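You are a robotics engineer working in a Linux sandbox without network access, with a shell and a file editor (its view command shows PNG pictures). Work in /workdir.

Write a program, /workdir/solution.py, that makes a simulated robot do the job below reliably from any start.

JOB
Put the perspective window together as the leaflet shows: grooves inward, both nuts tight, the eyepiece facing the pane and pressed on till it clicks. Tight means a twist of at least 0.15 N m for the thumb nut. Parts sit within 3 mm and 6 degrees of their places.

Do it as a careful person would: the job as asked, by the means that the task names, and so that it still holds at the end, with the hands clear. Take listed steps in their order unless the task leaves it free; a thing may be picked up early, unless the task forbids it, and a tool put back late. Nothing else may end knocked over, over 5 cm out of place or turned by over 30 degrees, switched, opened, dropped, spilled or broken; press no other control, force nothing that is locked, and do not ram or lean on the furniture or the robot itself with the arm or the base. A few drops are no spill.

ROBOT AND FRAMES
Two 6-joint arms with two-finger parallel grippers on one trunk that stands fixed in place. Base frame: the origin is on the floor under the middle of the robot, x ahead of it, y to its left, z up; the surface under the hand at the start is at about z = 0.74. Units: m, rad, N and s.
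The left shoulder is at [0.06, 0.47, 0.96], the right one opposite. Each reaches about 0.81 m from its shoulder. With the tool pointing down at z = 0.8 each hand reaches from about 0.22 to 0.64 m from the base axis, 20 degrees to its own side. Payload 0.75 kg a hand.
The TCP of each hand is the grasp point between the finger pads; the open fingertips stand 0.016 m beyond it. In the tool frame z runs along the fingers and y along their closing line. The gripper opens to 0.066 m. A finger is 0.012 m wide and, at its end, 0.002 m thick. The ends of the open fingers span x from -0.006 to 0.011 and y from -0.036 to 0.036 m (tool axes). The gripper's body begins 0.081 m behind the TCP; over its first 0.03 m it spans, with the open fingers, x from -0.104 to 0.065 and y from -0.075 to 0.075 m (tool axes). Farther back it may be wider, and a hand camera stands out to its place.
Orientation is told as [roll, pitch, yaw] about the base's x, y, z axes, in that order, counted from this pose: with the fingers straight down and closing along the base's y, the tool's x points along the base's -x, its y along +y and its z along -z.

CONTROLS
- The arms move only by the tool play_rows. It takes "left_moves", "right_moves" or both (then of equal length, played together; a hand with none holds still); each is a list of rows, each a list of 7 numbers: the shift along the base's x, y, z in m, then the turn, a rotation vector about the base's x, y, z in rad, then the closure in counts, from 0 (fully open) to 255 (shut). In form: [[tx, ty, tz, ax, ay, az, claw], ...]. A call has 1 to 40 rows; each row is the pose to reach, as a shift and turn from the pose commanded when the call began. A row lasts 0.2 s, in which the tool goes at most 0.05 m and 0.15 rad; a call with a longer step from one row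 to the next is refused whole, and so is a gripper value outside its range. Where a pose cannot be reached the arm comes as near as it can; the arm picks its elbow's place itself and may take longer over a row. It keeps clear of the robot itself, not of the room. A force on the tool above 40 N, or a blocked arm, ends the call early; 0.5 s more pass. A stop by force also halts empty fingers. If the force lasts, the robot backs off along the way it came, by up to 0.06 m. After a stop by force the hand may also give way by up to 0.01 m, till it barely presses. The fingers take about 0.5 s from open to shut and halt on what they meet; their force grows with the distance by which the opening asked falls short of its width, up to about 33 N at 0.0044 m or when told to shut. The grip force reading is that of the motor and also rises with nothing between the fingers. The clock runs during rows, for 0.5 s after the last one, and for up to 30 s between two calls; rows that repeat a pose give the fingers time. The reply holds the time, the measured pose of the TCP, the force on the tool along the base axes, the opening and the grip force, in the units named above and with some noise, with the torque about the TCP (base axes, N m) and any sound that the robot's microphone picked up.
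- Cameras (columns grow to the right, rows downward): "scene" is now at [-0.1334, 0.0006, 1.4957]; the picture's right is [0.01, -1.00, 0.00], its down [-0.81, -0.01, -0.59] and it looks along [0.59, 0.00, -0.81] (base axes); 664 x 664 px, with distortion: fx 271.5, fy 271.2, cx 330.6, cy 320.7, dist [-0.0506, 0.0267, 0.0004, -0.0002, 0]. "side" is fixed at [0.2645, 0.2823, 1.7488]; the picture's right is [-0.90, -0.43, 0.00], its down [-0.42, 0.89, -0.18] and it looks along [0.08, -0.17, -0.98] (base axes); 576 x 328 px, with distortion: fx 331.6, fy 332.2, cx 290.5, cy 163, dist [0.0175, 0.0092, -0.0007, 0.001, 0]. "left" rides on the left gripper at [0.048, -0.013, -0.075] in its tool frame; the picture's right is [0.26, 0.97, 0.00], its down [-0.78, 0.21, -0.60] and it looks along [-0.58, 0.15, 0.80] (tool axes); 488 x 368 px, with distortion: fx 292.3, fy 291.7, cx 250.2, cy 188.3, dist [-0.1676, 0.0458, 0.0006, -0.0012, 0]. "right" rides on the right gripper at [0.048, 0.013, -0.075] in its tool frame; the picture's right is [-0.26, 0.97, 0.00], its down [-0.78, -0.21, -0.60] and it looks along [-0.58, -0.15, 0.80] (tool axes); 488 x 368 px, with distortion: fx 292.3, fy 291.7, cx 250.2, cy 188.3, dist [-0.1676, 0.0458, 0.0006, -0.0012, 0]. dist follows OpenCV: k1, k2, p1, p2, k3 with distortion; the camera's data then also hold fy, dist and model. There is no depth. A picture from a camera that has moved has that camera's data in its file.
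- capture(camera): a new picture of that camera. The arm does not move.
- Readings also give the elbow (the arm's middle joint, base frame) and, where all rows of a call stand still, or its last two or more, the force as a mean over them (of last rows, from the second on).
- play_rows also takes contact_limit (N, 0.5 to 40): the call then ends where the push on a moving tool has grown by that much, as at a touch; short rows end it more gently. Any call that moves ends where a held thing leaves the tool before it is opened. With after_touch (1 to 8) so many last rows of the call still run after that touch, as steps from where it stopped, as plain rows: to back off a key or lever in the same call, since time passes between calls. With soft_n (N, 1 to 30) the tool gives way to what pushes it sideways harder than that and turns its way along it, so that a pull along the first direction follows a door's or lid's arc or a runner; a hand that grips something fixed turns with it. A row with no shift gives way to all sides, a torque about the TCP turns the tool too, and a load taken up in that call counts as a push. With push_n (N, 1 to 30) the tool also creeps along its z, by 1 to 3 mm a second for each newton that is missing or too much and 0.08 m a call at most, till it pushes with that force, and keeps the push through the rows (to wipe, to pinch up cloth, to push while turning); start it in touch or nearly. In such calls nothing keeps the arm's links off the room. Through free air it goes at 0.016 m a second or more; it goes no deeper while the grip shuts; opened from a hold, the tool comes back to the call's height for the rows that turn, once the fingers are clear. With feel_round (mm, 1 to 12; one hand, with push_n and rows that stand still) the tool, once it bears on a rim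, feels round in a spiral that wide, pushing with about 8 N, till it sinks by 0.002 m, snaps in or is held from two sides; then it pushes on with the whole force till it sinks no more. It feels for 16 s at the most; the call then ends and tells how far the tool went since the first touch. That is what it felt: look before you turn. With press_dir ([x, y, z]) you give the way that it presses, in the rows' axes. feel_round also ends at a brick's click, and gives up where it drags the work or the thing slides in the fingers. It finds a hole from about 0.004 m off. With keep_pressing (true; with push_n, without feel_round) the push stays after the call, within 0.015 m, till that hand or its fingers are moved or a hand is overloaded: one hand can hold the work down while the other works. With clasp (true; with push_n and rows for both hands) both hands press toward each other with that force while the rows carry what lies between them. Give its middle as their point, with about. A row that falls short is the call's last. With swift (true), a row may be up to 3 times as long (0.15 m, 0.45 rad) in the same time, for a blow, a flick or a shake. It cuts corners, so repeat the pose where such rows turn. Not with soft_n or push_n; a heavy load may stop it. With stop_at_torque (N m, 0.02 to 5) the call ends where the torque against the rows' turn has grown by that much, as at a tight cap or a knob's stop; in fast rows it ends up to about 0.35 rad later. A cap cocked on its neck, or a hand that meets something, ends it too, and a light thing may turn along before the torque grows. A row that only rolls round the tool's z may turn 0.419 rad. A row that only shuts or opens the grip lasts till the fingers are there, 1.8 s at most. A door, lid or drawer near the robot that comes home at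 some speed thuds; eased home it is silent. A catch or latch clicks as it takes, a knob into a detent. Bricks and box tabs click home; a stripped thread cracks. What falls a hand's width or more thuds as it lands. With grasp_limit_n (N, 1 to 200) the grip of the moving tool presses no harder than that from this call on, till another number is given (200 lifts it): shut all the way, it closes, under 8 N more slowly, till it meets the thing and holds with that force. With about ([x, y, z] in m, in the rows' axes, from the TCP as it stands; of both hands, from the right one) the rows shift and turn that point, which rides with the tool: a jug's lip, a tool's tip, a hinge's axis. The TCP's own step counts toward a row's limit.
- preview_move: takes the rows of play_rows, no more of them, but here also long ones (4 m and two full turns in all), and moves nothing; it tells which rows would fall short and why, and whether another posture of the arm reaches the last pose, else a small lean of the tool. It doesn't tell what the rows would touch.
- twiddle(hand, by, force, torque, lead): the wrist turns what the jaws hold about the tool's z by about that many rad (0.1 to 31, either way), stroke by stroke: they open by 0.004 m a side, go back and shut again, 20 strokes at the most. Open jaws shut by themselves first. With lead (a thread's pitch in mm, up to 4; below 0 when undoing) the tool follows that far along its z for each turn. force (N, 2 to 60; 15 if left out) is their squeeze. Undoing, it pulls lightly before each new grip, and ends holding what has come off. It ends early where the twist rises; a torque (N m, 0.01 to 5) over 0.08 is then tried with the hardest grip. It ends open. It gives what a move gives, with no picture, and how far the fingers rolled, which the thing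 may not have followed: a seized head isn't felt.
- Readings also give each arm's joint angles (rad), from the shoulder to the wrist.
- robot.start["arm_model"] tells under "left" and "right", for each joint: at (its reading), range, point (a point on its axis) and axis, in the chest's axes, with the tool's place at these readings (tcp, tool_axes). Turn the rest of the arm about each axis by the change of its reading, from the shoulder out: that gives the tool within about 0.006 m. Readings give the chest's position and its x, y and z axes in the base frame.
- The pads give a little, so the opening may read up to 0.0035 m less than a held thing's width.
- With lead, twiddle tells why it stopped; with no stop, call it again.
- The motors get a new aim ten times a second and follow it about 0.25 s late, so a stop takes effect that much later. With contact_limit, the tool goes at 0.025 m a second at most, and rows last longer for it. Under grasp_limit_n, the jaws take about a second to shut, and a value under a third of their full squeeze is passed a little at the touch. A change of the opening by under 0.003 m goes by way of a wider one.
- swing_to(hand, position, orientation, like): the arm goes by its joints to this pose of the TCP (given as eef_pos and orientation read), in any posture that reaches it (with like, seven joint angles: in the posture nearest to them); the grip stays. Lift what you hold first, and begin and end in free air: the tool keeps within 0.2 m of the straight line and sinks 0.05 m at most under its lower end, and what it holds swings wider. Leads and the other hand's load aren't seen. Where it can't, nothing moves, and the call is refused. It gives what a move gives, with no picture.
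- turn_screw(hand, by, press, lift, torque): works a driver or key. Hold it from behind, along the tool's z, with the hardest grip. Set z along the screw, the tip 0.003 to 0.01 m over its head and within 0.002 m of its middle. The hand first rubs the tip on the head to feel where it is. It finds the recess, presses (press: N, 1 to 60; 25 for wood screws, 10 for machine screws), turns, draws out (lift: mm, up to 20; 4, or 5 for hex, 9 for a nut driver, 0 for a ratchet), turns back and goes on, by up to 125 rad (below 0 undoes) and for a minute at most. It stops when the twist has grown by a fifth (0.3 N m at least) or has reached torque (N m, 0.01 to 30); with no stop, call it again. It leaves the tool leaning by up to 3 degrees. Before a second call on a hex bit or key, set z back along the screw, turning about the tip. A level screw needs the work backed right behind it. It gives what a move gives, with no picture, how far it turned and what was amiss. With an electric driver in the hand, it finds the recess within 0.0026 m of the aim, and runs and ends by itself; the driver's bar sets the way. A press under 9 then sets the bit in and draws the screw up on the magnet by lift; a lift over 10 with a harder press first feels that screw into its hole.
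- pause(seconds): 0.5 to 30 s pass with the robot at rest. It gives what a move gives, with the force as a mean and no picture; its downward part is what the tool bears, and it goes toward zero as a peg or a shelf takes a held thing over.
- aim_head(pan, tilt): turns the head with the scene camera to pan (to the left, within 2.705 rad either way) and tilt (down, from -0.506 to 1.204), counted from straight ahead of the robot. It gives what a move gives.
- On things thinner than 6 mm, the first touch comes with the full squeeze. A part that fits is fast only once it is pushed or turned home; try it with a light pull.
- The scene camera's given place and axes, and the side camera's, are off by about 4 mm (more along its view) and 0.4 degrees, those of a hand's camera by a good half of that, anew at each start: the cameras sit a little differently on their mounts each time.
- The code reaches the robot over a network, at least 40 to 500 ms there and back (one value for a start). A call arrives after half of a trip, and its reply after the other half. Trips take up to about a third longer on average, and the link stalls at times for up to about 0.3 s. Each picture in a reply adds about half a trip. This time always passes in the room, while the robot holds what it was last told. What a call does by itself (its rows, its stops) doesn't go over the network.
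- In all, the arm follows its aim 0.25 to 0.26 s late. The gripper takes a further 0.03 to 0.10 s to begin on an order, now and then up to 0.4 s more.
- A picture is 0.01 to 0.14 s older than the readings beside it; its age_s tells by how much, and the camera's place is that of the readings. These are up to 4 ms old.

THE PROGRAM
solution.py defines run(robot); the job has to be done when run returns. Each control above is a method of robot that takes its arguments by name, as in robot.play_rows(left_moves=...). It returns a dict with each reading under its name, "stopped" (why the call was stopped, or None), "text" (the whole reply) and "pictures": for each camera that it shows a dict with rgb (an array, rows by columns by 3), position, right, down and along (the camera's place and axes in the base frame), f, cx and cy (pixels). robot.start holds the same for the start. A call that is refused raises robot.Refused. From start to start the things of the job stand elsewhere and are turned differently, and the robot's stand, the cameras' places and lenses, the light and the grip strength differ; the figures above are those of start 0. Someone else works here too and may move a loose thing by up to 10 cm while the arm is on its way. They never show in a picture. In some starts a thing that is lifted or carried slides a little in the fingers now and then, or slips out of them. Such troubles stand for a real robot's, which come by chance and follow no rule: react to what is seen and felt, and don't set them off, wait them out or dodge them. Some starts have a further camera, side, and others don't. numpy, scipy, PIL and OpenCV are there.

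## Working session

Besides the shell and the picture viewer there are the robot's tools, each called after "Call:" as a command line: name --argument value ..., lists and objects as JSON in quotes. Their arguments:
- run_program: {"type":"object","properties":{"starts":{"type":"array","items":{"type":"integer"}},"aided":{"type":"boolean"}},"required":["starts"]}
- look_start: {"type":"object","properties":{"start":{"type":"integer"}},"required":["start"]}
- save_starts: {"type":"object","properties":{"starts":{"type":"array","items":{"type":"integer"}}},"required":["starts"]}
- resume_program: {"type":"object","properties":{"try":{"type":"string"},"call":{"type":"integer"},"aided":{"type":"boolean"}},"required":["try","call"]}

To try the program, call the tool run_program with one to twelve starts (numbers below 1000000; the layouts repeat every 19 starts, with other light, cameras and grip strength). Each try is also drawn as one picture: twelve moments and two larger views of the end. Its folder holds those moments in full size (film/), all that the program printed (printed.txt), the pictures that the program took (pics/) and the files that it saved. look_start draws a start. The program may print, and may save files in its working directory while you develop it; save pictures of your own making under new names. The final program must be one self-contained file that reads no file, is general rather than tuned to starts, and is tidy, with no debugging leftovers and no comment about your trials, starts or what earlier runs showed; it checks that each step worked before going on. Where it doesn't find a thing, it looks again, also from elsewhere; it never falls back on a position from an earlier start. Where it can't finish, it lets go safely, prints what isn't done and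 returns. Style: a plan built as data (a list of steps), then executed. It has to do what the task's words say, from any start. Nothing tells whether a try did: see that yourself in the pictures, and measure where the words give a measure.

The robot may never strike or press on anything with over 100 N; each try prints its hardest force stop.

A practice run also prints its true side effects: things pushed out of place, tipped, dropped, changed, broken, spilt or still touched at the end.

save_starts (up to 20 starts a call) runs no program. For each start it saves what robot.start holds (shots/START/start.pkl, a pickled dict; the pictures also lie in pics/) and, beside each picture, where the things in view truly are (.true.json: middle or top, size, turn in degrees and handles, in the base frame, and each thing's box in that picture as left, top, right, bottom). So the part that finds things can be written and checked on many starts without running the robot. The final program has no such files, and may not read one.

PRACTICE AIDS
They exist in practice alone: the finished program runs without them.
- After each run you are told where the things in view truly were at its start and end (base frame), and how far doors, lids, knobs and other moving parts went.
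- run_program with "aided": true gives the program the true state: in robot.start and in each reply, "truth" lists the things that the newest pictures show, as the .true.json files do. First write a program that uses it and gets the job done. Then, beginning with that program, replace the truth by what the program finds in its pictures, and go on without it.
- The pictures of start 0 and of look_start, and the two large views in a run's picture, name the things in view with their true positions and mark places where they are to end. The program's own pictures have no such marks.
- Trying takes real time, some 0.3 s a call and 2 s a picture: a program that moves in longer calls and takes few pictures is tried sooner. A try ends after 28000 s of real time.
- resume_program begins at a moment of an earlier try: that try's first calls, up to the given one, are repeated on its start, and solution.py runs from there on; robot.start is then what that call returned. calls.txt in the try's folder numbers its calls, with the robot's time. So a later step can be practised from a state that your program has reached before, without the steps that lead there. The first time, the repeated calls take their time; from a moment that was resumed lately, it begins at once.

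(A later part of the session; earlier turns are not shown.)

```bash
cd /workdir && cat src/08_search.py src/04_parts.py src/05_view.py
```

```text
# ---------------------------------------------------------------- finding things by their colours

# Log red and blue against green, and log brightness, all counted from the table's.
PALETTE = {'table': [(0, 0, 0.15), (0, 0, -0.15), (0.04, 0, -0.35), (0.08, -0.02, -0.55)],
           'pale': [(0.25, -0.16, 0), (0.36, -0.2, 0.2), (0.4, -0.27, -0.05), (0.45, -0.35, -0.35),
                    (0.47, -0.52, -0.55), (0.55, -0.6, -0.9)],
           'red': [(0.52, -0.2, -0.1), (0.58, -0.25, -0.35), (0.66, -0.3, -0.65), (0.75, -0.35, -1.0)],
           'brass': [(0.13, -0.15, 0.45), (0.12, -0.35, 0.55), (0.27, -0.6, 0.3), (0.28, -0.65, -0.2), (0.38, -0.9, 0),
                     (0.45, -1.1, -0.5), (0.5, -1.0, -0.9)],
           'dark': [(0.2, 0.05, -0.85), (0.35, 0.08, -1.1), (0.3, 0.08, -1.5), (0.5, 0.05, -1.6)],
           'glass': [(0.1, 0.1, -0.05), (0.17, 0.1, -0.35), (0.28, 0.05, -0.3)],
           'white': [(0.16, 0.1, 0.7), (0.18, 0.08, 0.4)]}
MATERIAL = {'base': 'red', 'rail': 'red', 'nut': 'brass', 'eyepiece': 'dark', 'pane': 'glass'}
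REGION = ((0.12, 0.9), (-0.75, 0.75))


def inset(outline, points):
    """How far points lie inside an outline of half planes."""
    return -(points[..., :2] @ outline[:, :2].T + outline[:, 2]).max(-1)


class Chart:
    """A picture sorted into materials. What is accounted for gets covered up."""

    def __init__(self, view, eye):
        self.view, self.back = view, inv(eye)
        logs = np.log(cv2.GaussianBlur(view.rgb.astype(np.float32), (0, 0), 0.6) + 8)
        tones = np.dstack([logs[..., 0] - logs[..., 1], logs[..., 2] - logs[..., 1], logs.mean(2)])
        self.open = np.pad(np.ones(np.subtract(tones.shape[:2], 2), np.uint8), 1)
        at = self.at(grid((0.3, 0.7, 0.006), (-0.55, 0.55, 0.006), (TABLE, 1)))
        samples = tones[at][self.open[at] > 0]
        samples = samples[(samples[:, 0] < -0.06) & (samples[:, 2] > 4)]
        self.reliable = len(samples) > 100
        scale = np.float32([1 / 0.055, 1 / 0.1, 1 / 0.25])
        tones = (tones - (np.median(samples, 0) if self.reliable else 0)) * scale
        apart = [np.min([cv2.transform((tones - np.float32(shade) * scale) ** 2, np.ones((1, 3))) for shade in shades], 0)
                 for shades in PALETTE.values()]
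        nearest = np.argmin(apart + [np.full_like(apart[0], 12)], 0)
        self.shows = {material: nearest == k for k, material in enumerate(PALETTE)}
        top = cv2.findNonZero(cv2.morphologyEx(self.shows['table'].astype(np.uint8), cv2.MORPH_OPEN, np.ones((7, 7))))
        if top is not None:
            self.open *= cv2.fillConvexPoly(np.zeros_like(self.open), cv2.convexHull(top), 1)

    def at(self, points):
        uv = np.clip(self.view.pixels(apply(self.back, points)) + 0.5, 0, self.view.size - 1).astype(int)
        return uv[..., 1], uv[..., 0]

    def cover(self, points, margin):
        """Covers the convex hull of some points."""
        points = apply(self.back, points)
        points = points[points[:, 2] > 0.005]
        if len(points) > 2:
            hull = cv2.convexHull(np.clip(self.view.pixels(points), -3000, 3000).round().astype(np.int32))
            cv2.fillConvexPoly(self.open, hull, 0)
            cv2.polylines(self.open, [hull], True, 0, 1 + int(2 * margin * self.view.focal[0] / points[:, 2].mean()))

    def patch(self, material, within=None):
        """The convex hull of the largest patch of a material, as if it lay in the table's plane."""
        points = grid((*REGION[0], 0.004), (*REGION[1], 0.004), (TABLE, 1))
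        shown = self.shows[material][self.at(points)] & (within is None or inset(within, points) > 0.02)
        shown = shown.reshape(len(set(points[:, 1])), -1).astype(np.uint8)
        count, patches, stats, _ = cv2.connectedComponentsWithStats(cv2.morphologyEx(shown, cv2.MORPH_OPEN, np.ones((3, 3))))
        if count < 2:
            raise Trouble('nothing %s is in sight' % material)
        return ConvexHull(points[patches.ravel() == 1 + stats[1:, cv2.CC_STAT_AREA].argmax(), :2])

    def leaflet(self, table):
        """The leaflet stands on the long near side of the white patch."""
        hull = self.patch('white', table)
        corners = hull.points[hull.vertices]
        sides = np.roll(corners, -1, 0) - corners
        along = sides[np.argmax(-sides[:, 1] - 2 * abs(sides[:, 0]))]
        local = corners @ spin(2, bearing(along))[:2, :2]
        foot = local[local[:, 1] < local[:, 1].min() + 0.03]
        return flat(0, 0, TABLE, bearing(along)) @ pose(((foot[:, 0].min() + foot[:, 0].max()) / 2, foot[:, 1].min(), 0))

    def bare(self, points):
        """Of the points in plain sight, the share that shows the bare table."""
        at = self.at(points)
        return np.sum(self.open[at] * self.shows['table'][at]) / max(self.open[at].sum(), len(points) / 2)

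    def gain(self, things):
        right = np.any([self.shows[MATERIAL.get(t.kind, 'pale')] for t in things], 0)
        return np.select([right, self.shows['table']], [1, -1], -0.2).astype(np.float32) * self.open

    def search(self, group, table):
        """Poses on the table in which a group of (thing, pose) shows its colours, with their scores, the best first."""
        probes = [(self.gain([t for t, _ in group]), apply(group[0][1], group[0][0].core))]
        probes += [(self.gain([t]), apply(m, t.core[:40])) for t, m in group[1:]]
        core = probes[0][1]
        size = norm(core[:, :2]).max()
        ring = Shape.spokes(2, 16) * (size + 0.006 + core[:, 2].max() / 2) + core.mean(0)

        def score(poses):
            fill = np.hstack([gain[self.at(apply_each(poses, points))] for gain, points in probes]).mean(1)
            around = self.at(apply_each(poses, ring))
            return fill - np.mean(probes[0][0][around] > 0, 1) - np.clip(0.5 - self.shows['table'][around].mean(1), 0, 1)

        step, swing = (0.004, 1.57) if size < SMALL else (0.009, 0.2)
        places = grid((*REGION[0], step), (*REGION[1], step), (TABLE, 1))
        places = places[inset(table, places) > -0.012]
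        near = sum(np.sum(gain[self.at(places[:, None] + points[:10] * (0.5, 0.5, 1))] > 0, 1) for gain, points in probes)
        places = places[np.argsort(-near)[:300]]
        poses = flat(places[:, :1], places[:, 1:2], TABLE, np.arange(0, 6.25, swing)).reshape(-1, 4, 4)
        scores, found = score(poses), []
        x, y, yaw = grid(*[(-1, 1.1, 1 / 3)] * 3).T
        while len(found) < 4 and scores.max() > max([0.1] + [s - 0.3 for _, s in found]):
            best = poses[scores.argmax()]
            scores[(norm(poses[:, :2, 3] - best[:2, 3]) < 0.02 + size / 3) & (size * abs(wrap(yaw_of(poses) - yaw_of(best))) < 0.06)] = -1
            fine = score(best @ flat(x * step, y * step, 0, yaw * min(swing, 0.2)))
            top = fine > fine.max() - 0.03
            found.append((best @ flat(x[top].mean() * step, y[top].mean() * step, 0, yaw[top].mean() * min(swing, 0.2)), fine.max()))
        return found


BASE_TOP, MORTISE_X, MORTISE_Y, SIGHT_Y = 0.022, 0.076, 0.048, -0.052
TENON, UPRIGHT_TOP, STUD_TOP, STUD_X = 0.014, 0.134, 0.155, -0.003
STUD_SPREAD = MORTISE_X - STUD_X
PANE_HEIGHT, RAIL_THICK, NUT_HEIGHT, POST_TOP, PIN_TOP = 0.119, 0.010, 0.014, 0.048, 0.058


def base_shape():
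    s = Shape().box(span(0.105), span(0.078), (0, BASE_TOP))
    s.rect(span(0.008), span(0.040), BASE_TOP + 0.0002, dark=-1)
    s.rect(span(0.00525), span(0.00525, SIGHT_Y), BASE_TOP, 0.0015, 1)
    for x in span(MORTISE_X):
        s.rect(span(0.00675, x), span(0.00675, MORTISE_Y), BASE_TOP, 0.0015, 1)
    return s


def upright_shape():
    """The groove is in the face toward +x."""
    s = Shape().block(span(0.01), span(0.01), (TENON, UPRIGHT_TOP)).box(span(0.0065), span(0.0065), (0, TENON), 0.002)
    s.rect(span(0.01), span(0.01), TENON, 0.002)
    top = ((0.01, 0.004), (0.01, 0.01), (-0.01, 0.01), (-0.01, -0.01), (0.01, -0.01), (0.01, -0.004), (0.003, -0.004), (0.003, 0.004))
    s.loop([(x, y, UPRIGHT_TOP) for x, y in top], 0.0015)
    for sign in (1, -1):
        s.line((0.01, sign * 0.0023, TENON), (0.01, sign * 0.0023, UPRIGHT_TOP - 0.008), darker=(0, -sign, 0))
        for x in span(0.01):
            s.line((x, sign * 0.01, TENON), (x, sign * 0.01, UPRIGHT_TOP))
    return s.rod((STUD_X, 0, UPRIGHT_TOP), 0.0029, STUD_TOP - UPRIGHT_TOP, count=10, rims=(1,))


def pane_shape():
    s = Shape(0.006).box(span(0.0725), span(0.002), (0, PANE_HEIGHT))
    for k in range(-3, 4):
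        s.bar((0.02 * k, 0, 0.001), (0.02 * k, 0, PANE_HEIGHT - 0.001), (0.0006, 0.0021, 0))
    for z in PANE_HEIGHT / 2 + 0.02 * np.arange(-2, 3):
        s.bar((-0.07, 0, z), (0.07, 0, z), (0, 0.0021, 0.0006))
    return s


def rail_shape():
    s = Shape().box(span(0.092), span(0.01), (0, RAIL_THICK), 0.0025)
    for x in span(MORTISE_X - STUD_X):
        s.ring((x, 0, RAIL_THICK), 0.00375, count=14, dark=1)
    return s


def rest_shape():
    s = Shape().box(span(0.07), span(0.022), (0, 0.004))
    for x in span(0.05):
        s.box(span(0.005, x), span(0.022), (0.004, 0.014))
    return s


def post_shape():
    s = Shape(0.0015).box(span(0.008), span(0.008), (TENON, POST_TOP)).box(span(0.005), span(0.005), (0, TENON))
    return s.rod((0, 0, POST_TOP), 0.004, 0.009, count=16)


def eyepiece_shape():
    """The disc faces along y."""
    return Shape().rod((0, 0, 0), 0.009, 0.013, count=30).rod((0, -0.003, 0.026), 0.014, 0.006, axis=1, count=44)


def nut_shape():
    s = Shape().rod((0, 0, 0.004), 0.0125, NUT_HEIGHT - 0.004, count=44).block(span(0.006), span(0.006), (0, 0.004))
    return s.ring((0, 0, NUT_HEIGHT), 0.003, count=14, dark=1)


def leaflet_shape():
    """A board that leans back from its foot toward +y."""
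    s = Shape()
    for k in range(9):
        s.block(span(0.21), (0.015 * k, 0.015 * k + 0.02), (0.03 * k, 0.03 * k + 0.03))
    return s


SHAPES = {'leaflet': leaflet_shape(), 'base': base_shape(), 'upright': upright_shape(), 'pane': pane_shape(), 'rail': rail_shape(),
          'nut': nut_shape(), 'post': post_shape(), 'eyepiece': eyepiece_shape(), 'rail rest': rest_shape(),
          'upright holder': Shape().box(span(0.08), span(0.04), (0, 0.022)).rect(span(0.00675, 0.055), span(0.00675), 0.022, 0.0015, 1),
          'pane holder': Shape().box(span(0.085), span(0.04), (0, 0.026))}


def finger_shape(sign):
    s = Shape()
    for sections in ((((-0.0055, 0.0075), (0, 0.003), 0.0165), ((-0.021, 0.02), (0.003, 0.024), -0.036)),
                     (((-0.02, 0.023), (0.004, 0.028), -0.034), ((-0.024, 0.027), (0.007, 0.031), -0.043),
                      ((-0.024, 0.021), (0.003, 0.031), -0.072))):
        s.hull([(x, sign * y, z) for xs, ys, z in sections for x in xs for y in ys])
    return s


FINGERS = {sign: finger_shape(sign) for sign in (1, -1)}
PALM = (Shape().block(span(0.024), span(0.079), (-0.098, -0.072)).block((-0.11, -0.02), span(0.032), (-0.14, -0.088))
        .block(span(0.03), span(0.03), (-0.23, -0.098)).block((0.02, 0.06), span(0.026), (-0.096, -0.074)))
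TRUNK = Shape().block((-0.3, 0.182), span(0.6), (0.78, 0.832))
for middle in span(0.47):
    TRUNK.block(span(0.085, 0.06), span(0.085, middle), (0.832, 0.93))


def hand_shapes(width, whole):
    """What of a hand can cover things in a picture, with poses in the tool's frame."""
    return [(shape, pose((0, sign * width / 2, 0))) for sign, shape in FINGERS.items()] + [(PALM, np.eye(4))] * whole


def hand_balls(width):
    """Balls that fill a hand: rows of centre and radius in the tool's frame."""
    balls = [(x, y, -0.085, 0.017) for x in span(0.012) for y in np.linspace(-0.066, 0.066, 7)]
    balls += [(0.048, y, -0.085, 0.015) for y in span(0.013)] + [(-0.082, y, -0.11, 0.028) for y in span(0.012)]
    balls += [(-0.045, 0, -0.122, 0.03), (0, 0, -0.122, 0.032), (0, 0, -0.16, 0.036)]
    for z, half, thick in ((0.015, 0.007, 0.003), (0.007, 0.007, 0.006), (-0.002, 0.008, 0.009), (-0.014, 0.01, 0.014),
                           (-0.028, 0.013, 0.022), (-0.043, 0.014, 0.03), (-0.06, 0.011, 0.03)):
        balls += [(x, y, z, thick / 2) for x in span(half, 0.002) for y in span((width + thick) / 2)]
    return np.array(balls)


# ---------------------------------------------------------------- pictures

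def merit(found):
    return found['fit'] - 0.004 * found['surprise']


def recognised(found):
    return bool(found) and found['fit'] > 0.45 and found['surprise'] < 30 and found['count'] > 25


class View:
    """One picture with its lens; `m` is always a thing's pose in the camera's frame."""

    def __init__(self, camera, picture):
        self.camera, self.rgb = camera, np.asarray(picture['rgb'])
        self.focal = np.array([picture['f'], picture.get('fy', picture['f'])])
        self.centre = np.array([picture['cx'], picture['cy']])
        self.dist = np.array(picture.get('dist', np.zeros(5)), float)
        axes = np.array([picture[k] for k in ('right', 'down', 'along')], float).T
        self.given = pose(picture['position'], Rotation.from_matrix(axes).as_matrix())
        self.size = np.array(self.rgb.shape[1::-1])
        mix = np.array([[0.33, 0.34, 0.33], [1.1, -1.1, 0], [0.3, 0.3, -0.6]], np.float32)
        tones = cv2.GaussianBlur(self.rgb.astype(np.float32) @ mix.T, (0, 0), 0.7)
        self.slopes = cv2.Scharr(tones, -1, 1, 0) / 32, cv2.Scharr(tones, -1, 0, 1) / 32

    def pixels(self, points):
        depth = np.maximum(points[..., 2], 1e-3)
        x, y = points[..., 0] / depth, points[..., 1] / depth
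        r2 = np.minimum(x * x + y * y, 4)
        k1, k2, p1, p2 = self.dist[:4]
        scale = 1 + r2 * (k1 + k2 * r2) + 2 * (p2 * x + p1 * y)
        return np.stack([(x * scale + p2 * r2) * self.focal[0] + self.centre[0],
                         (y * scale + p1 * r2) * self.focal[1] + self.centre[1]], -1)

    def shows(self, points, blockers=()):
        """Which points, in the camera's frame, lie in the picture and are not covered."""
        uv = self.pixels(points)
        ok = (points[:, 2] > 0.02) & (uv > 3).all(1) & (uv < self.size - 4).all(1)
        for shape, m, grow in blockers:
            back = inv(m)
            ok[ok] = ~shape.hides(apply(back, points[ok]), back[:3, 3], grow)
        return ok

    def outline(self, shape, m, blockers, every=1):
        """The edge points in sight; for each its normal in the picture, and 1 or -1 if that points to the dark."""
        marks = shape.edges(inv(m)[:3, 3])[::every]
        itself = [] if shape.bars else [(shape, m, -0.0002)]
        marks = marks[self.shows(apply(m, marks[:, :3]), [*itself, *blockers])]
        points = marks[:, :3]
        uv = self.pixels(apply(m, points))
        run, darker = (self.pixels(apply(m, points + way * 1e-4)) - uv for way in (marks[:, 3:6], marks[:, 6:]))
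        normals = run[:, ::-1] * [-1, 1] / (norm(run)[:, None] + 1e-12)
        return points, np.c_[normals, np.sign(np.sum(normals * darker, 1))]

    def rates(self, m, points):
        """How the points move in the picture per unit of shift and turn of their thing."""
        uv = self.pixels(apply(m, points))
        return uv, np.stack([self.pixels(apply(m @ nudge(e), points)) - uv for e in np.eye(6) * 1e-5], -1) / 1e-5

    def contrast(self, uv, normals):
        """Strength of an edge across each normal, at several pixels for each."""
        gx, gy = (cv2.remap(g, uv.astype(np.float32), None, cv2.INTER_LINEAR) for g in self.slopes)
        nx, ny, dark = normals.astype(np.float32).T[:, :, None, None]
        across = gx * nx + gy * ny
        return np.maximum(norm(across) - 0.7 * norm(gy * nx - gx * ny), 0) * ((across * dark)[..., 0] <= 0)

    def nearest_edges(self, uv, normals, reach):
        steps = np.arange(-int(2 * reach) - 2, int(2 * reach) + 3) * 0.5
        g = self.contrast(uv[:, None] + steps[:, None] * normals[:, None, :2], normals)
        inner = g[:, 1:-1]
        strength = np.where((inner >= g[:, :-2]) & (inner > g[:, 2:]), inner ** 2 / (inner ** 2 + 16), 0)
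        i, j = np.arange(len(g)), (strength * np.exp(-(steps[1:-1] / reach) ** 2)).argmax(1)
        a, b, c = g[i, j], g[i, j + 1], g[i, j + 2]
        return steps[j + 1] + 0.25 * np.clip((a - c) / np.minimum(a - 2 * b + c, -1e-6), -1, 1), strength[i, j]

    def refine(self, shape, m, expected, trust, blockers, reaches):
        """Draws the model onto the nearest edges. Gives the pose, its information and the share that fits."""
        for reach in reaches:
            points, normals = self.outline(shape, m, blockers)
            if len(points) < 12:
                return None
            uv, rates = self.rates(m, points)
            jac = np.einsum('ni,nij->nj', normals[:, :2], rates)
            offset, strength = self.nearest_edges(uv, normals, reach)
            prior, step = between(expected, m), np.zeros(6)
            for _ in range(3):
                weight = strength / (1 + ((offset - jac @ step) / (0.35 * reach)) ** 2) ** 2
                weight *= 1 / (0.25 + weight.sum() / 250)
                info = jac.T @ (jac * weight[:, None])
                step = np.linalg.solve(info + trust, jac.T @ (weight * offset) - trust @ prior)
            m = m @ nudge(step)
        miss = offset - jac @ step
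        return {'pose': m, 'info': info, 'pull': jac.T @ (weight * miss), 'count': len(miss),
                'fit': float(np.mean(strength * (abs(miss) < 0.9)))}

    def locate(self, shape, expected, cov, blockers):
        """The best match of a shape among the poses that the covariance allows."""
        points, normals = self.outline(shape, expected, blockers)
        if len(points) < 12:
            return None
        trust = np.linalg.inv(cov)
        some = slice(None, None, 1 + len(points) // 160)
        uv, rates = self.rates(expected, points[some])
        root = np.linalg.cholesky(cov)
        _, spread, modes = np.linalg.svd((rates @ root).reshape(-1, 6) / np.sqrt(len(uv)), full_matrices=False)
        starts = [expected]
        if spread[0] > 1.0:
            modes = modes[spread > 0.6]
            rng = np.random.default_rng(0)
            draws = rng.normal(0, 1.25, (int(np.clip(np.prod(np.maximum(2.5 * spread, 1)) * 12, 60, 4000)), len(modes)))
            shifts = rates @ root @ modes.T

            def rating(draws):
                g = self.contrast(uv[:, None] + (shifts @ draws.T).transpose(0, 2, 1), normals[some])
                return (g / (g + 5)).mean(0) - 0.004 * np.sum(draws ** 2, 1)

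            for _ in range(2):
                best = draws[np.argsort(-rating(draws))[:30]]
                draws = np.repeat(best, 20, 0)
                draws = np.vstack([best, draws + rng.normal(0, 1, draws.shape) * 1.2 / spread[:len(modes)].clip(2)])
            picks = []
            for draw in draws[np.argsort(-rating(draws))[:150]]:
                if len(picks) < 3 and all(norm((draw - p) * spread[:len(modes)]) > 2.5 for p in picks):
                    picks.append(draw)
            starts = [expected @ nudge(root @ modes.T @ p) for p in picks]
        found = [self.refine(shape, m, expected, trust, blockers, (3, 2.5, 2, 1.5, 1.5)) for m in starts]
        found = [f for f in found if f]
        for f in found:
            off = between(expected, f['pose'])
            f['surprise'], f['spread'] = float(off @ trust @ off), spread[0]
        return max(found, key=merit, default=None)
```

```bash
cd /workdir && python dev/see.py 042_start165 | head -30; cat dev/see.py | head -60; cat src/06_world.py
```

```text
0 6.7 scene base:0.93/30 upright holder:0.86/24 pane holder:0.88/2 rail rest:0.68/0 nut 1:0.96/0 nut 2:0.91/0 post:0.69/2 eyepiece:0.61/1
1 20.7 left base:0.85/3 pane holder:0.93/2
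2 27.4 left base:0.95/12 pane holder:0.93/2
3 34.5 right rail rest:0.68/2 pane holder:0.92/7 base:0.52/2 rail:0.61/4 pane:0.53/3
4 41.2 right base:0.68/20 upright holder:0.89/3 nut 1:0.84/5 nut 2:0.82/0 rail rest:0.76/14 upright 1:0.48/0 upright 2:0.46/2 rail:0.83/3
5 58.2 left post:0.78/10 nut 1:0.91/5 upright holder:0.81/3
6 64.7 left post:0.78/3 nut 2:0.87/1 nut 1:0.92/0
7 77.0 left nut 2:0.88/1 post:0.61/0
8 82.1 left nut 1:0.90/3 upright holder:0.94/0 post:0.60/0
9 104.8 left base:0.61/0 pane holder:0.85/2
10 104.8 right pane holder:0.76/6 base:0.48/12 pane:0.64/5
11 143.0 scene base:0.79/1 rail rest:0.67/0 upright holder:0.85/2 pane holder:0.91/1 post:0.73/0 nut 1:0.93/0 nut 2:0.90/0 upright 1:0.74/0 upright 2:0.80/0 rail:0.86/5 pane:0.61/0
12 159.6 left post:0.80/2 upright holder:0.95/3 upright 2:0.73/6 upright 1:0.75/1
13 165.8 left upright holder:0.94/0 upright 2:0.68/0 upright 1:0.67/1
14 178.4 left upright holder:0.92/0 upright 1:0.81/1 upright 2:0.63/0
15 191.8 left pane holder:0.88/2 rail rest:0.71/1 base:0.80/6 rail:0.36/0 upright 2:0.67/1
16 199.3 right base:0.61/0 nut 2:0.81/1 nut 1:0.85/0 upright 2:0.77/0
17 209.7 left base:0.76/1 pane holder:0.84/1 upright 2:0.70/0
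18 209.7 right base:0.61/0 nut 2:0.81/0 nut 1:0.88/0 upright 2:0.70/2
19 230.7 left base:0.81/0 pane holder:0.87/0 rail rest:0.86/0 upright 2:0.69/3
20 236.3 left base:0.78/0 upright 2:0.71/0
21 236.3 right base:0.62/0 nut 2:0.81/0 nut 1:0.88/0 upright 2:0.75/1
22 246.4 left base:0.77/0 upright 2:0.68/0
23 246.4 right base:0.63/0 nut 2:0.80/0 nut 1:0.88/0 upright 2:0.71/0
24 261.2 left base:0.80/1 upright 2:0.70/0
25 261.2 right base:0.63/0 nut 2:0.85/0 nut 1:0.89/0 upright 2:0.74/0
26 284.1 left base:0.76/0 upright 2:0.71/2
27 291.5 left base:0.78/1 upright 2:0.70/0
28 291.5 right base:0.62/0 nut 2:0.80/0 nut 1:0.89/0 upright 2:0.74/0
29 306.0 left base:0.81/0 upright 2:0.73/0
import pickle,sys
from solution import *
from builtins import print
from dev.off import tile,ortho
def loadlog(run): return pickle.load(open(f'/workdir/runs/{run}/log.pkl','rb'))
def view(e):
    p=dict(e['pic']); p['rgb']=cv2.imdecode(p['rgb'],1); return View(e['cam'],p)
def overlay(e,names=None,sc=2,crop=None,rot=False,dots=True,pad=25):
    v=view(e); im=cv2.resize(v.rgb[...,::-1],None,fx=sc,fy=sc,interpolation=cv2.INTER_CUBIC).copy(); box=None
    for n,f in e['res'].items():
        if names and n not in names: continue
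        P,_=v.outline(SHAPES[n.rstrip(' 12')],f['pose'],()); U=(v.pixels(apply(f['pose'],P))+.5)*sc-.5
        if n==crop and len(U): box=(U.min(0)-pad*sc).clip(0).astype(int),(U.max(0)+pad*sc).astype(int)
        for u in U[::2] if dots else (): cv2.circle(im,(int(round(u[0]*8)),int(round(u[1]*8))),6,(255,0,255) if f['fit']>.45 else (0,0,255),-1,cv2.LINE_AA,3)
    if box is not None: im=im[box[0][1]:box[1][1],box[0][0]:box[1][0]]
    return np.ascontiguousarray(im[::-1,::-1]) if rot else im
if __name__=='__main__':
    L=loadlog(sys.argv[1])
    if len(sys.argv)==2:
        for i,e in enumerate(L): print(i,e['t'],e['cam'],' '.join(f"{n}:{f['fit']:.2f}/{f['surprise']:.0f}" for n,f in e['res'].items() if f['count']>25))
    else:
        ims=[overlay(L[int(i)],sc=float(sys.argv[3]),rot=L[int(i)]['cam'] in SIDES) for i in sys.argv[4:]]
        for im,i in zip(ims,sys.argv[4:]): cv2.putText(im,f"{i} {L[int(i)]['cam']} {L[int(i)]['t']}",(3,14),0,.5,(0,255,255),1)
        tile(ims,int(sys.argv[2]))
# ---------------------------------------------------------------- what is known

SMALL = 0.02
SIDE_ROOM = 0.62  # a wall may stand this near to either side
JOINT_ERROR = np.array([0.018, 0.012, 0.016, 0.035, 0.04, 0.045])
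JOINT_DRIFT = np.array([0.0004, 0.0006, 0.0008, 0.001, 0.001, 0.001])  # as the arm moves by one rad


class Thing:
    """A part or fixture. It rides on its parent: None (the room), a hand's name or another thing."""

    def __init__(self, name):
        self.name, self.kind = name, name.rstrip(' 12')
        self.shape = SHAPES[self.kind]
        self.core = self.shape.core(80)
        self.small = norm(self.core[:, :2]).max() < SMALL and self.kind != 'upright'
        self.parent, self.anchor, self.found = None, np.eye(4), False
        self.vague = False  # found by its colour, with its turn still unknown


class World:
    """Kalman filter over joint offsets, camera mounts and the poses of things."""

    def __init__(self, things):
        self.things = {name: Thing(name) for name in things}
        keys = ['left', 'right', 'left lens', 'right lens', 'scene lens', 'shake', *self.things]
        self.slot = {key: slice(6 * i, 6 * i + 6) for i, key in enumerate(keys)}
        self.x, self.cov = np.zeros(6 * len(keys)), np.zeros((6 * len(keys),) * 2)
        self.readings, self.widths, self.mounts = {}, {}, {}
        for side in SIDES:
            self.forget(side, JOINT_ERROR)
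            self.forget(side + ' lens', (0.0018, 0.0018, 0.003, 0.004, 0.004, 0.004))
        self.forget('scene lens', (0.004, 0.004, 0.008, 0.007, 0.007, 0.007))

    def forget(self, key, sigma):
        s = self.slot[key]
        self.x[s] = self.cov[s, :] = self.cov[:, s] = 0
        self.loosen(key, sigma)

    def loosen(self, key, sigma):
        s = self.slot[key]
        self.cov[s, s] += np.diag(np.square(sigma))

    def unsettle(self, name, about, sigma):
        """A thing may have shifted and turned by sigma, in the axes and about the origin of a pose in the room."""
        s, lever = self.slot[name], adjoint(inv(self.where(name)) @ about)
        self.cov[s, s] += lever @ np.diag(np.square(sigma)) @ lever.T

    def offsets(self, side):
        return self.x[self.slot[side]]

    def frame(self, key):
        """Pose of a hand or thing in the room, and its twist per unit of each unknown."""
        if key is None:
            return np.eye(4), np.zeros((6, len(self.x)))
        if key in SIDES:
            q = self.readings[key] + self.offsets(key)
            jac = np.zeros((6, len(self.x)))
            jac[:, self.slot[key]] = joint_twists(key, q)
            return forward(key, q), jac
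        thing = self.things[key]
        return self.extend(*self.frame(thing.parent), thing.anchor, key)

    def extend(self, m, jac, anchor, key):
        m = m @ anchor @ nudge(self.x[self.slot[key]])
        jac[:, self.slot[key]] += adjoint(m)
        return m, jac

    def root(self, name):
        parent = self.things[name].parent
        return self.root(parent) if parent in self.things else name

    def known(self):
        return [t for t in self.things.values() if self.things[self.root(t.name)].found]

    def unfound(self):
        return [t.name for t in self.things.values() if t.parent is None and not t.found]

    def missing(self):
        """The things that are not found but needed, which an emptied holder is not."""
        laden = {t.parent for t in self.things.values()}
        return [name for name in self.unfound() if name in laden or not name.endswith(('holder', 'rest'))]

    def lose(self, name):
        self.things[name].parent, self.things[name].found = None, False

    def where(self, key):
        return self.frame(key)[0]

    def eye(self, view):
        if view.camera in SIDES:
            lens = self.extend(*self.frame(view.camera), self.mounts[view.camera], view.camera + ' lens')
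        else:
            lens = self.extend(*self.frame(None), view.given, 'scene lens')
        return self.extend(*lens, np.eye(4), 'shake')

    def mount(self, side):
        return self.mounts[side] @ nudge(self.x[self.slot[side + ' lens']])

    @staticmethod
    def relative(a, b):
        return inv(a[0]) @ b[0], adjoint(inv(b[0])) @ (b[1] - a[1])

    def doubt(self, a, b):
        """Standard deviations of b's pose relative to a, in b's axes."""
        jac = self.relative(self.frame(a), self.frame(b))[1]
        return np.sqrt(np.diag(jac @ self.cov @ jac.T))

    def put(self, name, parent, m, sigma):
        """Starts afresh with a thing at pose m on its parent."""
        thing = self.things[name]
        thing.parent, thing.anchor, thing.found = parent, m, True
        self.forget(name, sigma)

    def hand_over(self, name, parent):
        """The thing stays where it is but rides on another parent from now on."""
        m, jac = self.relative(self.frame(parent), self.frame(name))
        s, change = self.slot[name], np.eye(len(self.x))
        change[s] = jac
        self.cov = change @ self.cov @ change.T
        self.things[name].parent, self.things[name].anchor, self.x[s] = parent, m, 0

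    def fuse(self, model, measured, info, pull=0.0):
        """Takes in a measured relative pose; model() gives the predicted one and its rates."""
        before = self.x.copy()
        for _ in range(3):
            m, jac = model()
            gain = self.cov @ jac.T @ np.linalg.inv(np.eye(6) + info @ jac @ self.cov @ jac.T)
            self.x = before + gain @ (pull + info @ (between(m, measured) + jac @ (self.x - before)))
        self.cov = self.cov - gain @ info @ jac @ self.cov
        self.cov = (self.cov + self.cov.T) / 2

    def constrain(self, parent, name, m, sigma):
        """Takes in that a thing lies at m from its parent, as far as sigma says."""
        self.fuse(lambda: self.relative(self.frame(parent), self.frame(name)), m, np.diag(1 / np.square(sigma)))

    def blockers(self, view, but=None, things=True):
        back = inv(self.eye(view)[0])
        found = [(t.shape, back @ self.where(t.name), -0.0002) for t in self.known() if things and t.name != but]
        for side in SIDES:
            tool = back @ self.where(side)
            found += [(shape, tool @ m, 0.001) for shape, m in hand_shapes(self.widths[side], side != view.camera)]
        return found

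    def in_sight(self, view):
        """For each known thing, the share of it that a picture shows past the hands."""
        back, hands = inv(self.eye(view)[0]), self.blockers(view, things=False)
        return {t: view.shows(apply(back @ self.where(t.name), t.core), hands).mean() for t in self.known() if t.kind != 'leaflet'}

    def match(self, view, name, turn=np.eye(4)):
        m, jac = self.relative(self.eye(view), self.frame(name))
        jac = adjoint(inv(turn)) @ jac
        cov = jac @ self.cov @ jac.T + np.diag([1e-9] * 3 + [1e-7] * 3)
        return view.locate(self.things[name].shape, m @ turn, cov, self.blockers(view, name))

    def turn(self, name, turn):
        """Takes a thing's frame to be turned, and keeps what is known about its place."""
        thing, s, change = self.things[name], self.slot[name], np.eye(len(self.x))
        thing.anchor, self.x[s], change[s, s] = thing.anchor @ nudge(self.x[s]) @ turn, 0, adjoint(inv(turn))
        self.cov = change @ self.cov @ change.T

    def accept(self, view, name, found):
        self.fuse(lambda: self.relative(self.eye(view), self.frame(name)), found['pose'], found['info'], found['pull'])

    def foresee(self, view, q, name, against):
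        """The variances of a thing's pose against another after a picture from the posture q."""
        side, now = view.camera, self.readings[view.camera]
        wanted = self.relative(self.frame(against), self.frame(name))[1]
        self.readings[side], cov, keys = q - self.offsets(side), self.cov.copy(), {name, against} & set(self.things)
        for key in keys:
            cov[self.slot[key], self.slot[key]] += np.diag([0.002] * 3 + [0.02] * 3) ** 2
        for key in keys:
            m, jac = self.relative(self.eye(view), self.frame(key))
            points, normals = view.outline(self.things[key].shape, m, self.blockers(view, key), 3)
            if len(points) > 10:
                rows = np.einsum('ni,nij->nj', normals[:, :2], view.rates(m, points)[1])
                info = rows.T @ rows / (0.25 + len(rows) / 120)
                cov = cov - cov @ jac.T @ np.linalg.solve(np.eye(6) + info @ jac @ cov @ jac.T, info @ jac @ cov)
        self.readings[side] = now
        return np.diag(wanted @ cov @ wanted.T)

    def new_picture(self):
        self.forget('shake', (0.0002, 0.0002, 0.0003, 0.001, 0.001, 0.0007))
        for name in self.things:
            self.loosen(name, (0.0001, 0.0001, 0.00003, 0.0003, 0.0003, 0.001))

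    # Room to move

    def carried(self, side):
        return [t for t in self.things.values() if t.parent == side]

    def body(self, side, postures, width, load=()):
        """Centres (posture, ball, xyz) and radii of the balls that fill an arm and its load."""
        elbow, wrist, tool, _ = chain(side, postures)
        balls = np.vstack([hand_balls(width)] + [np.c_[points, 0 * points[:, 0]] for points in load])
        hand = apply_each(tool, balls[:, :3])
        fore = np.linspace(wrist, elbow, 7, axis=1)
        return np.hstack([hand, fore]), np.r_[balls[:, 3], np.full(7, 0.045)]

    def load(self, side):
        back = inv(self.where(side))
        return [apply(back @ self.where(t.name), t.shape.skin()) for t in self.carried(side)]

    def obstacles(self, ignore=()):
        things = [t for t in self.known() if t.name not in ignore and t.parent not in SIDES]
        return [(TRUNK, np.eye(4))] + [(t.shape, self.where(t.name)) for t in things]

    def clearance(self, side, postures, width=None, load=None, obstacles=None, other=None):
        """For each posture, the least gap between the arm with its load and anything else.

        `other` holds the postures of the other arm to keep away from; its present one if left out.
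        """
        width = self.widths[side] if width is None else width
        centres, radii = self.body(side, np.reshape(postures, (-1, 6)), width, self.load(side) if load is None else load)
        gaps = np.minimum(centres[..., 2] - TABLE, SIDE_ROOM - abs(centres[..., 1]))
        low, high = centres.min((0, 1)), centres.max((0, 1))
        for shape, m in self.obstacles() if obstacles is None else obstacles:
            if norm(np.maximum(low - m[:3, 3], m[:3, 3] - high).clip(0)) < np.abs(shape.boxes).max() * 1.8 + 0.08:
                gaps = np.minimum(gaps, shape.distance(apply(inv(m), centres)))
        gaps = (gaps - radii).min(1)
        mate = MATE[side]
        for q in [self.readings[mate] + self.offsets(mate)] if other is None else other:
            theirs, sizes = self.body(mate, [q], self.widths[mate], self.load(mate))
            apart = cdist(centres.reshape(-1, 3), theirs[0]) - sizes
            gaps = np.minimum(gaps, (apart.min(1).reshape(len(centres), -1) - radii).min(1) - 0.02)
        return gaps

Exception ignored on flushing sys.stdout:
BrokenPipeError: [Errno 32] Broken pipe
```

```bash
cd /workdir && python dev/see.py 042_start165 3 1.3 0 1 2 3 4 11
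```

```text
(no output)
```

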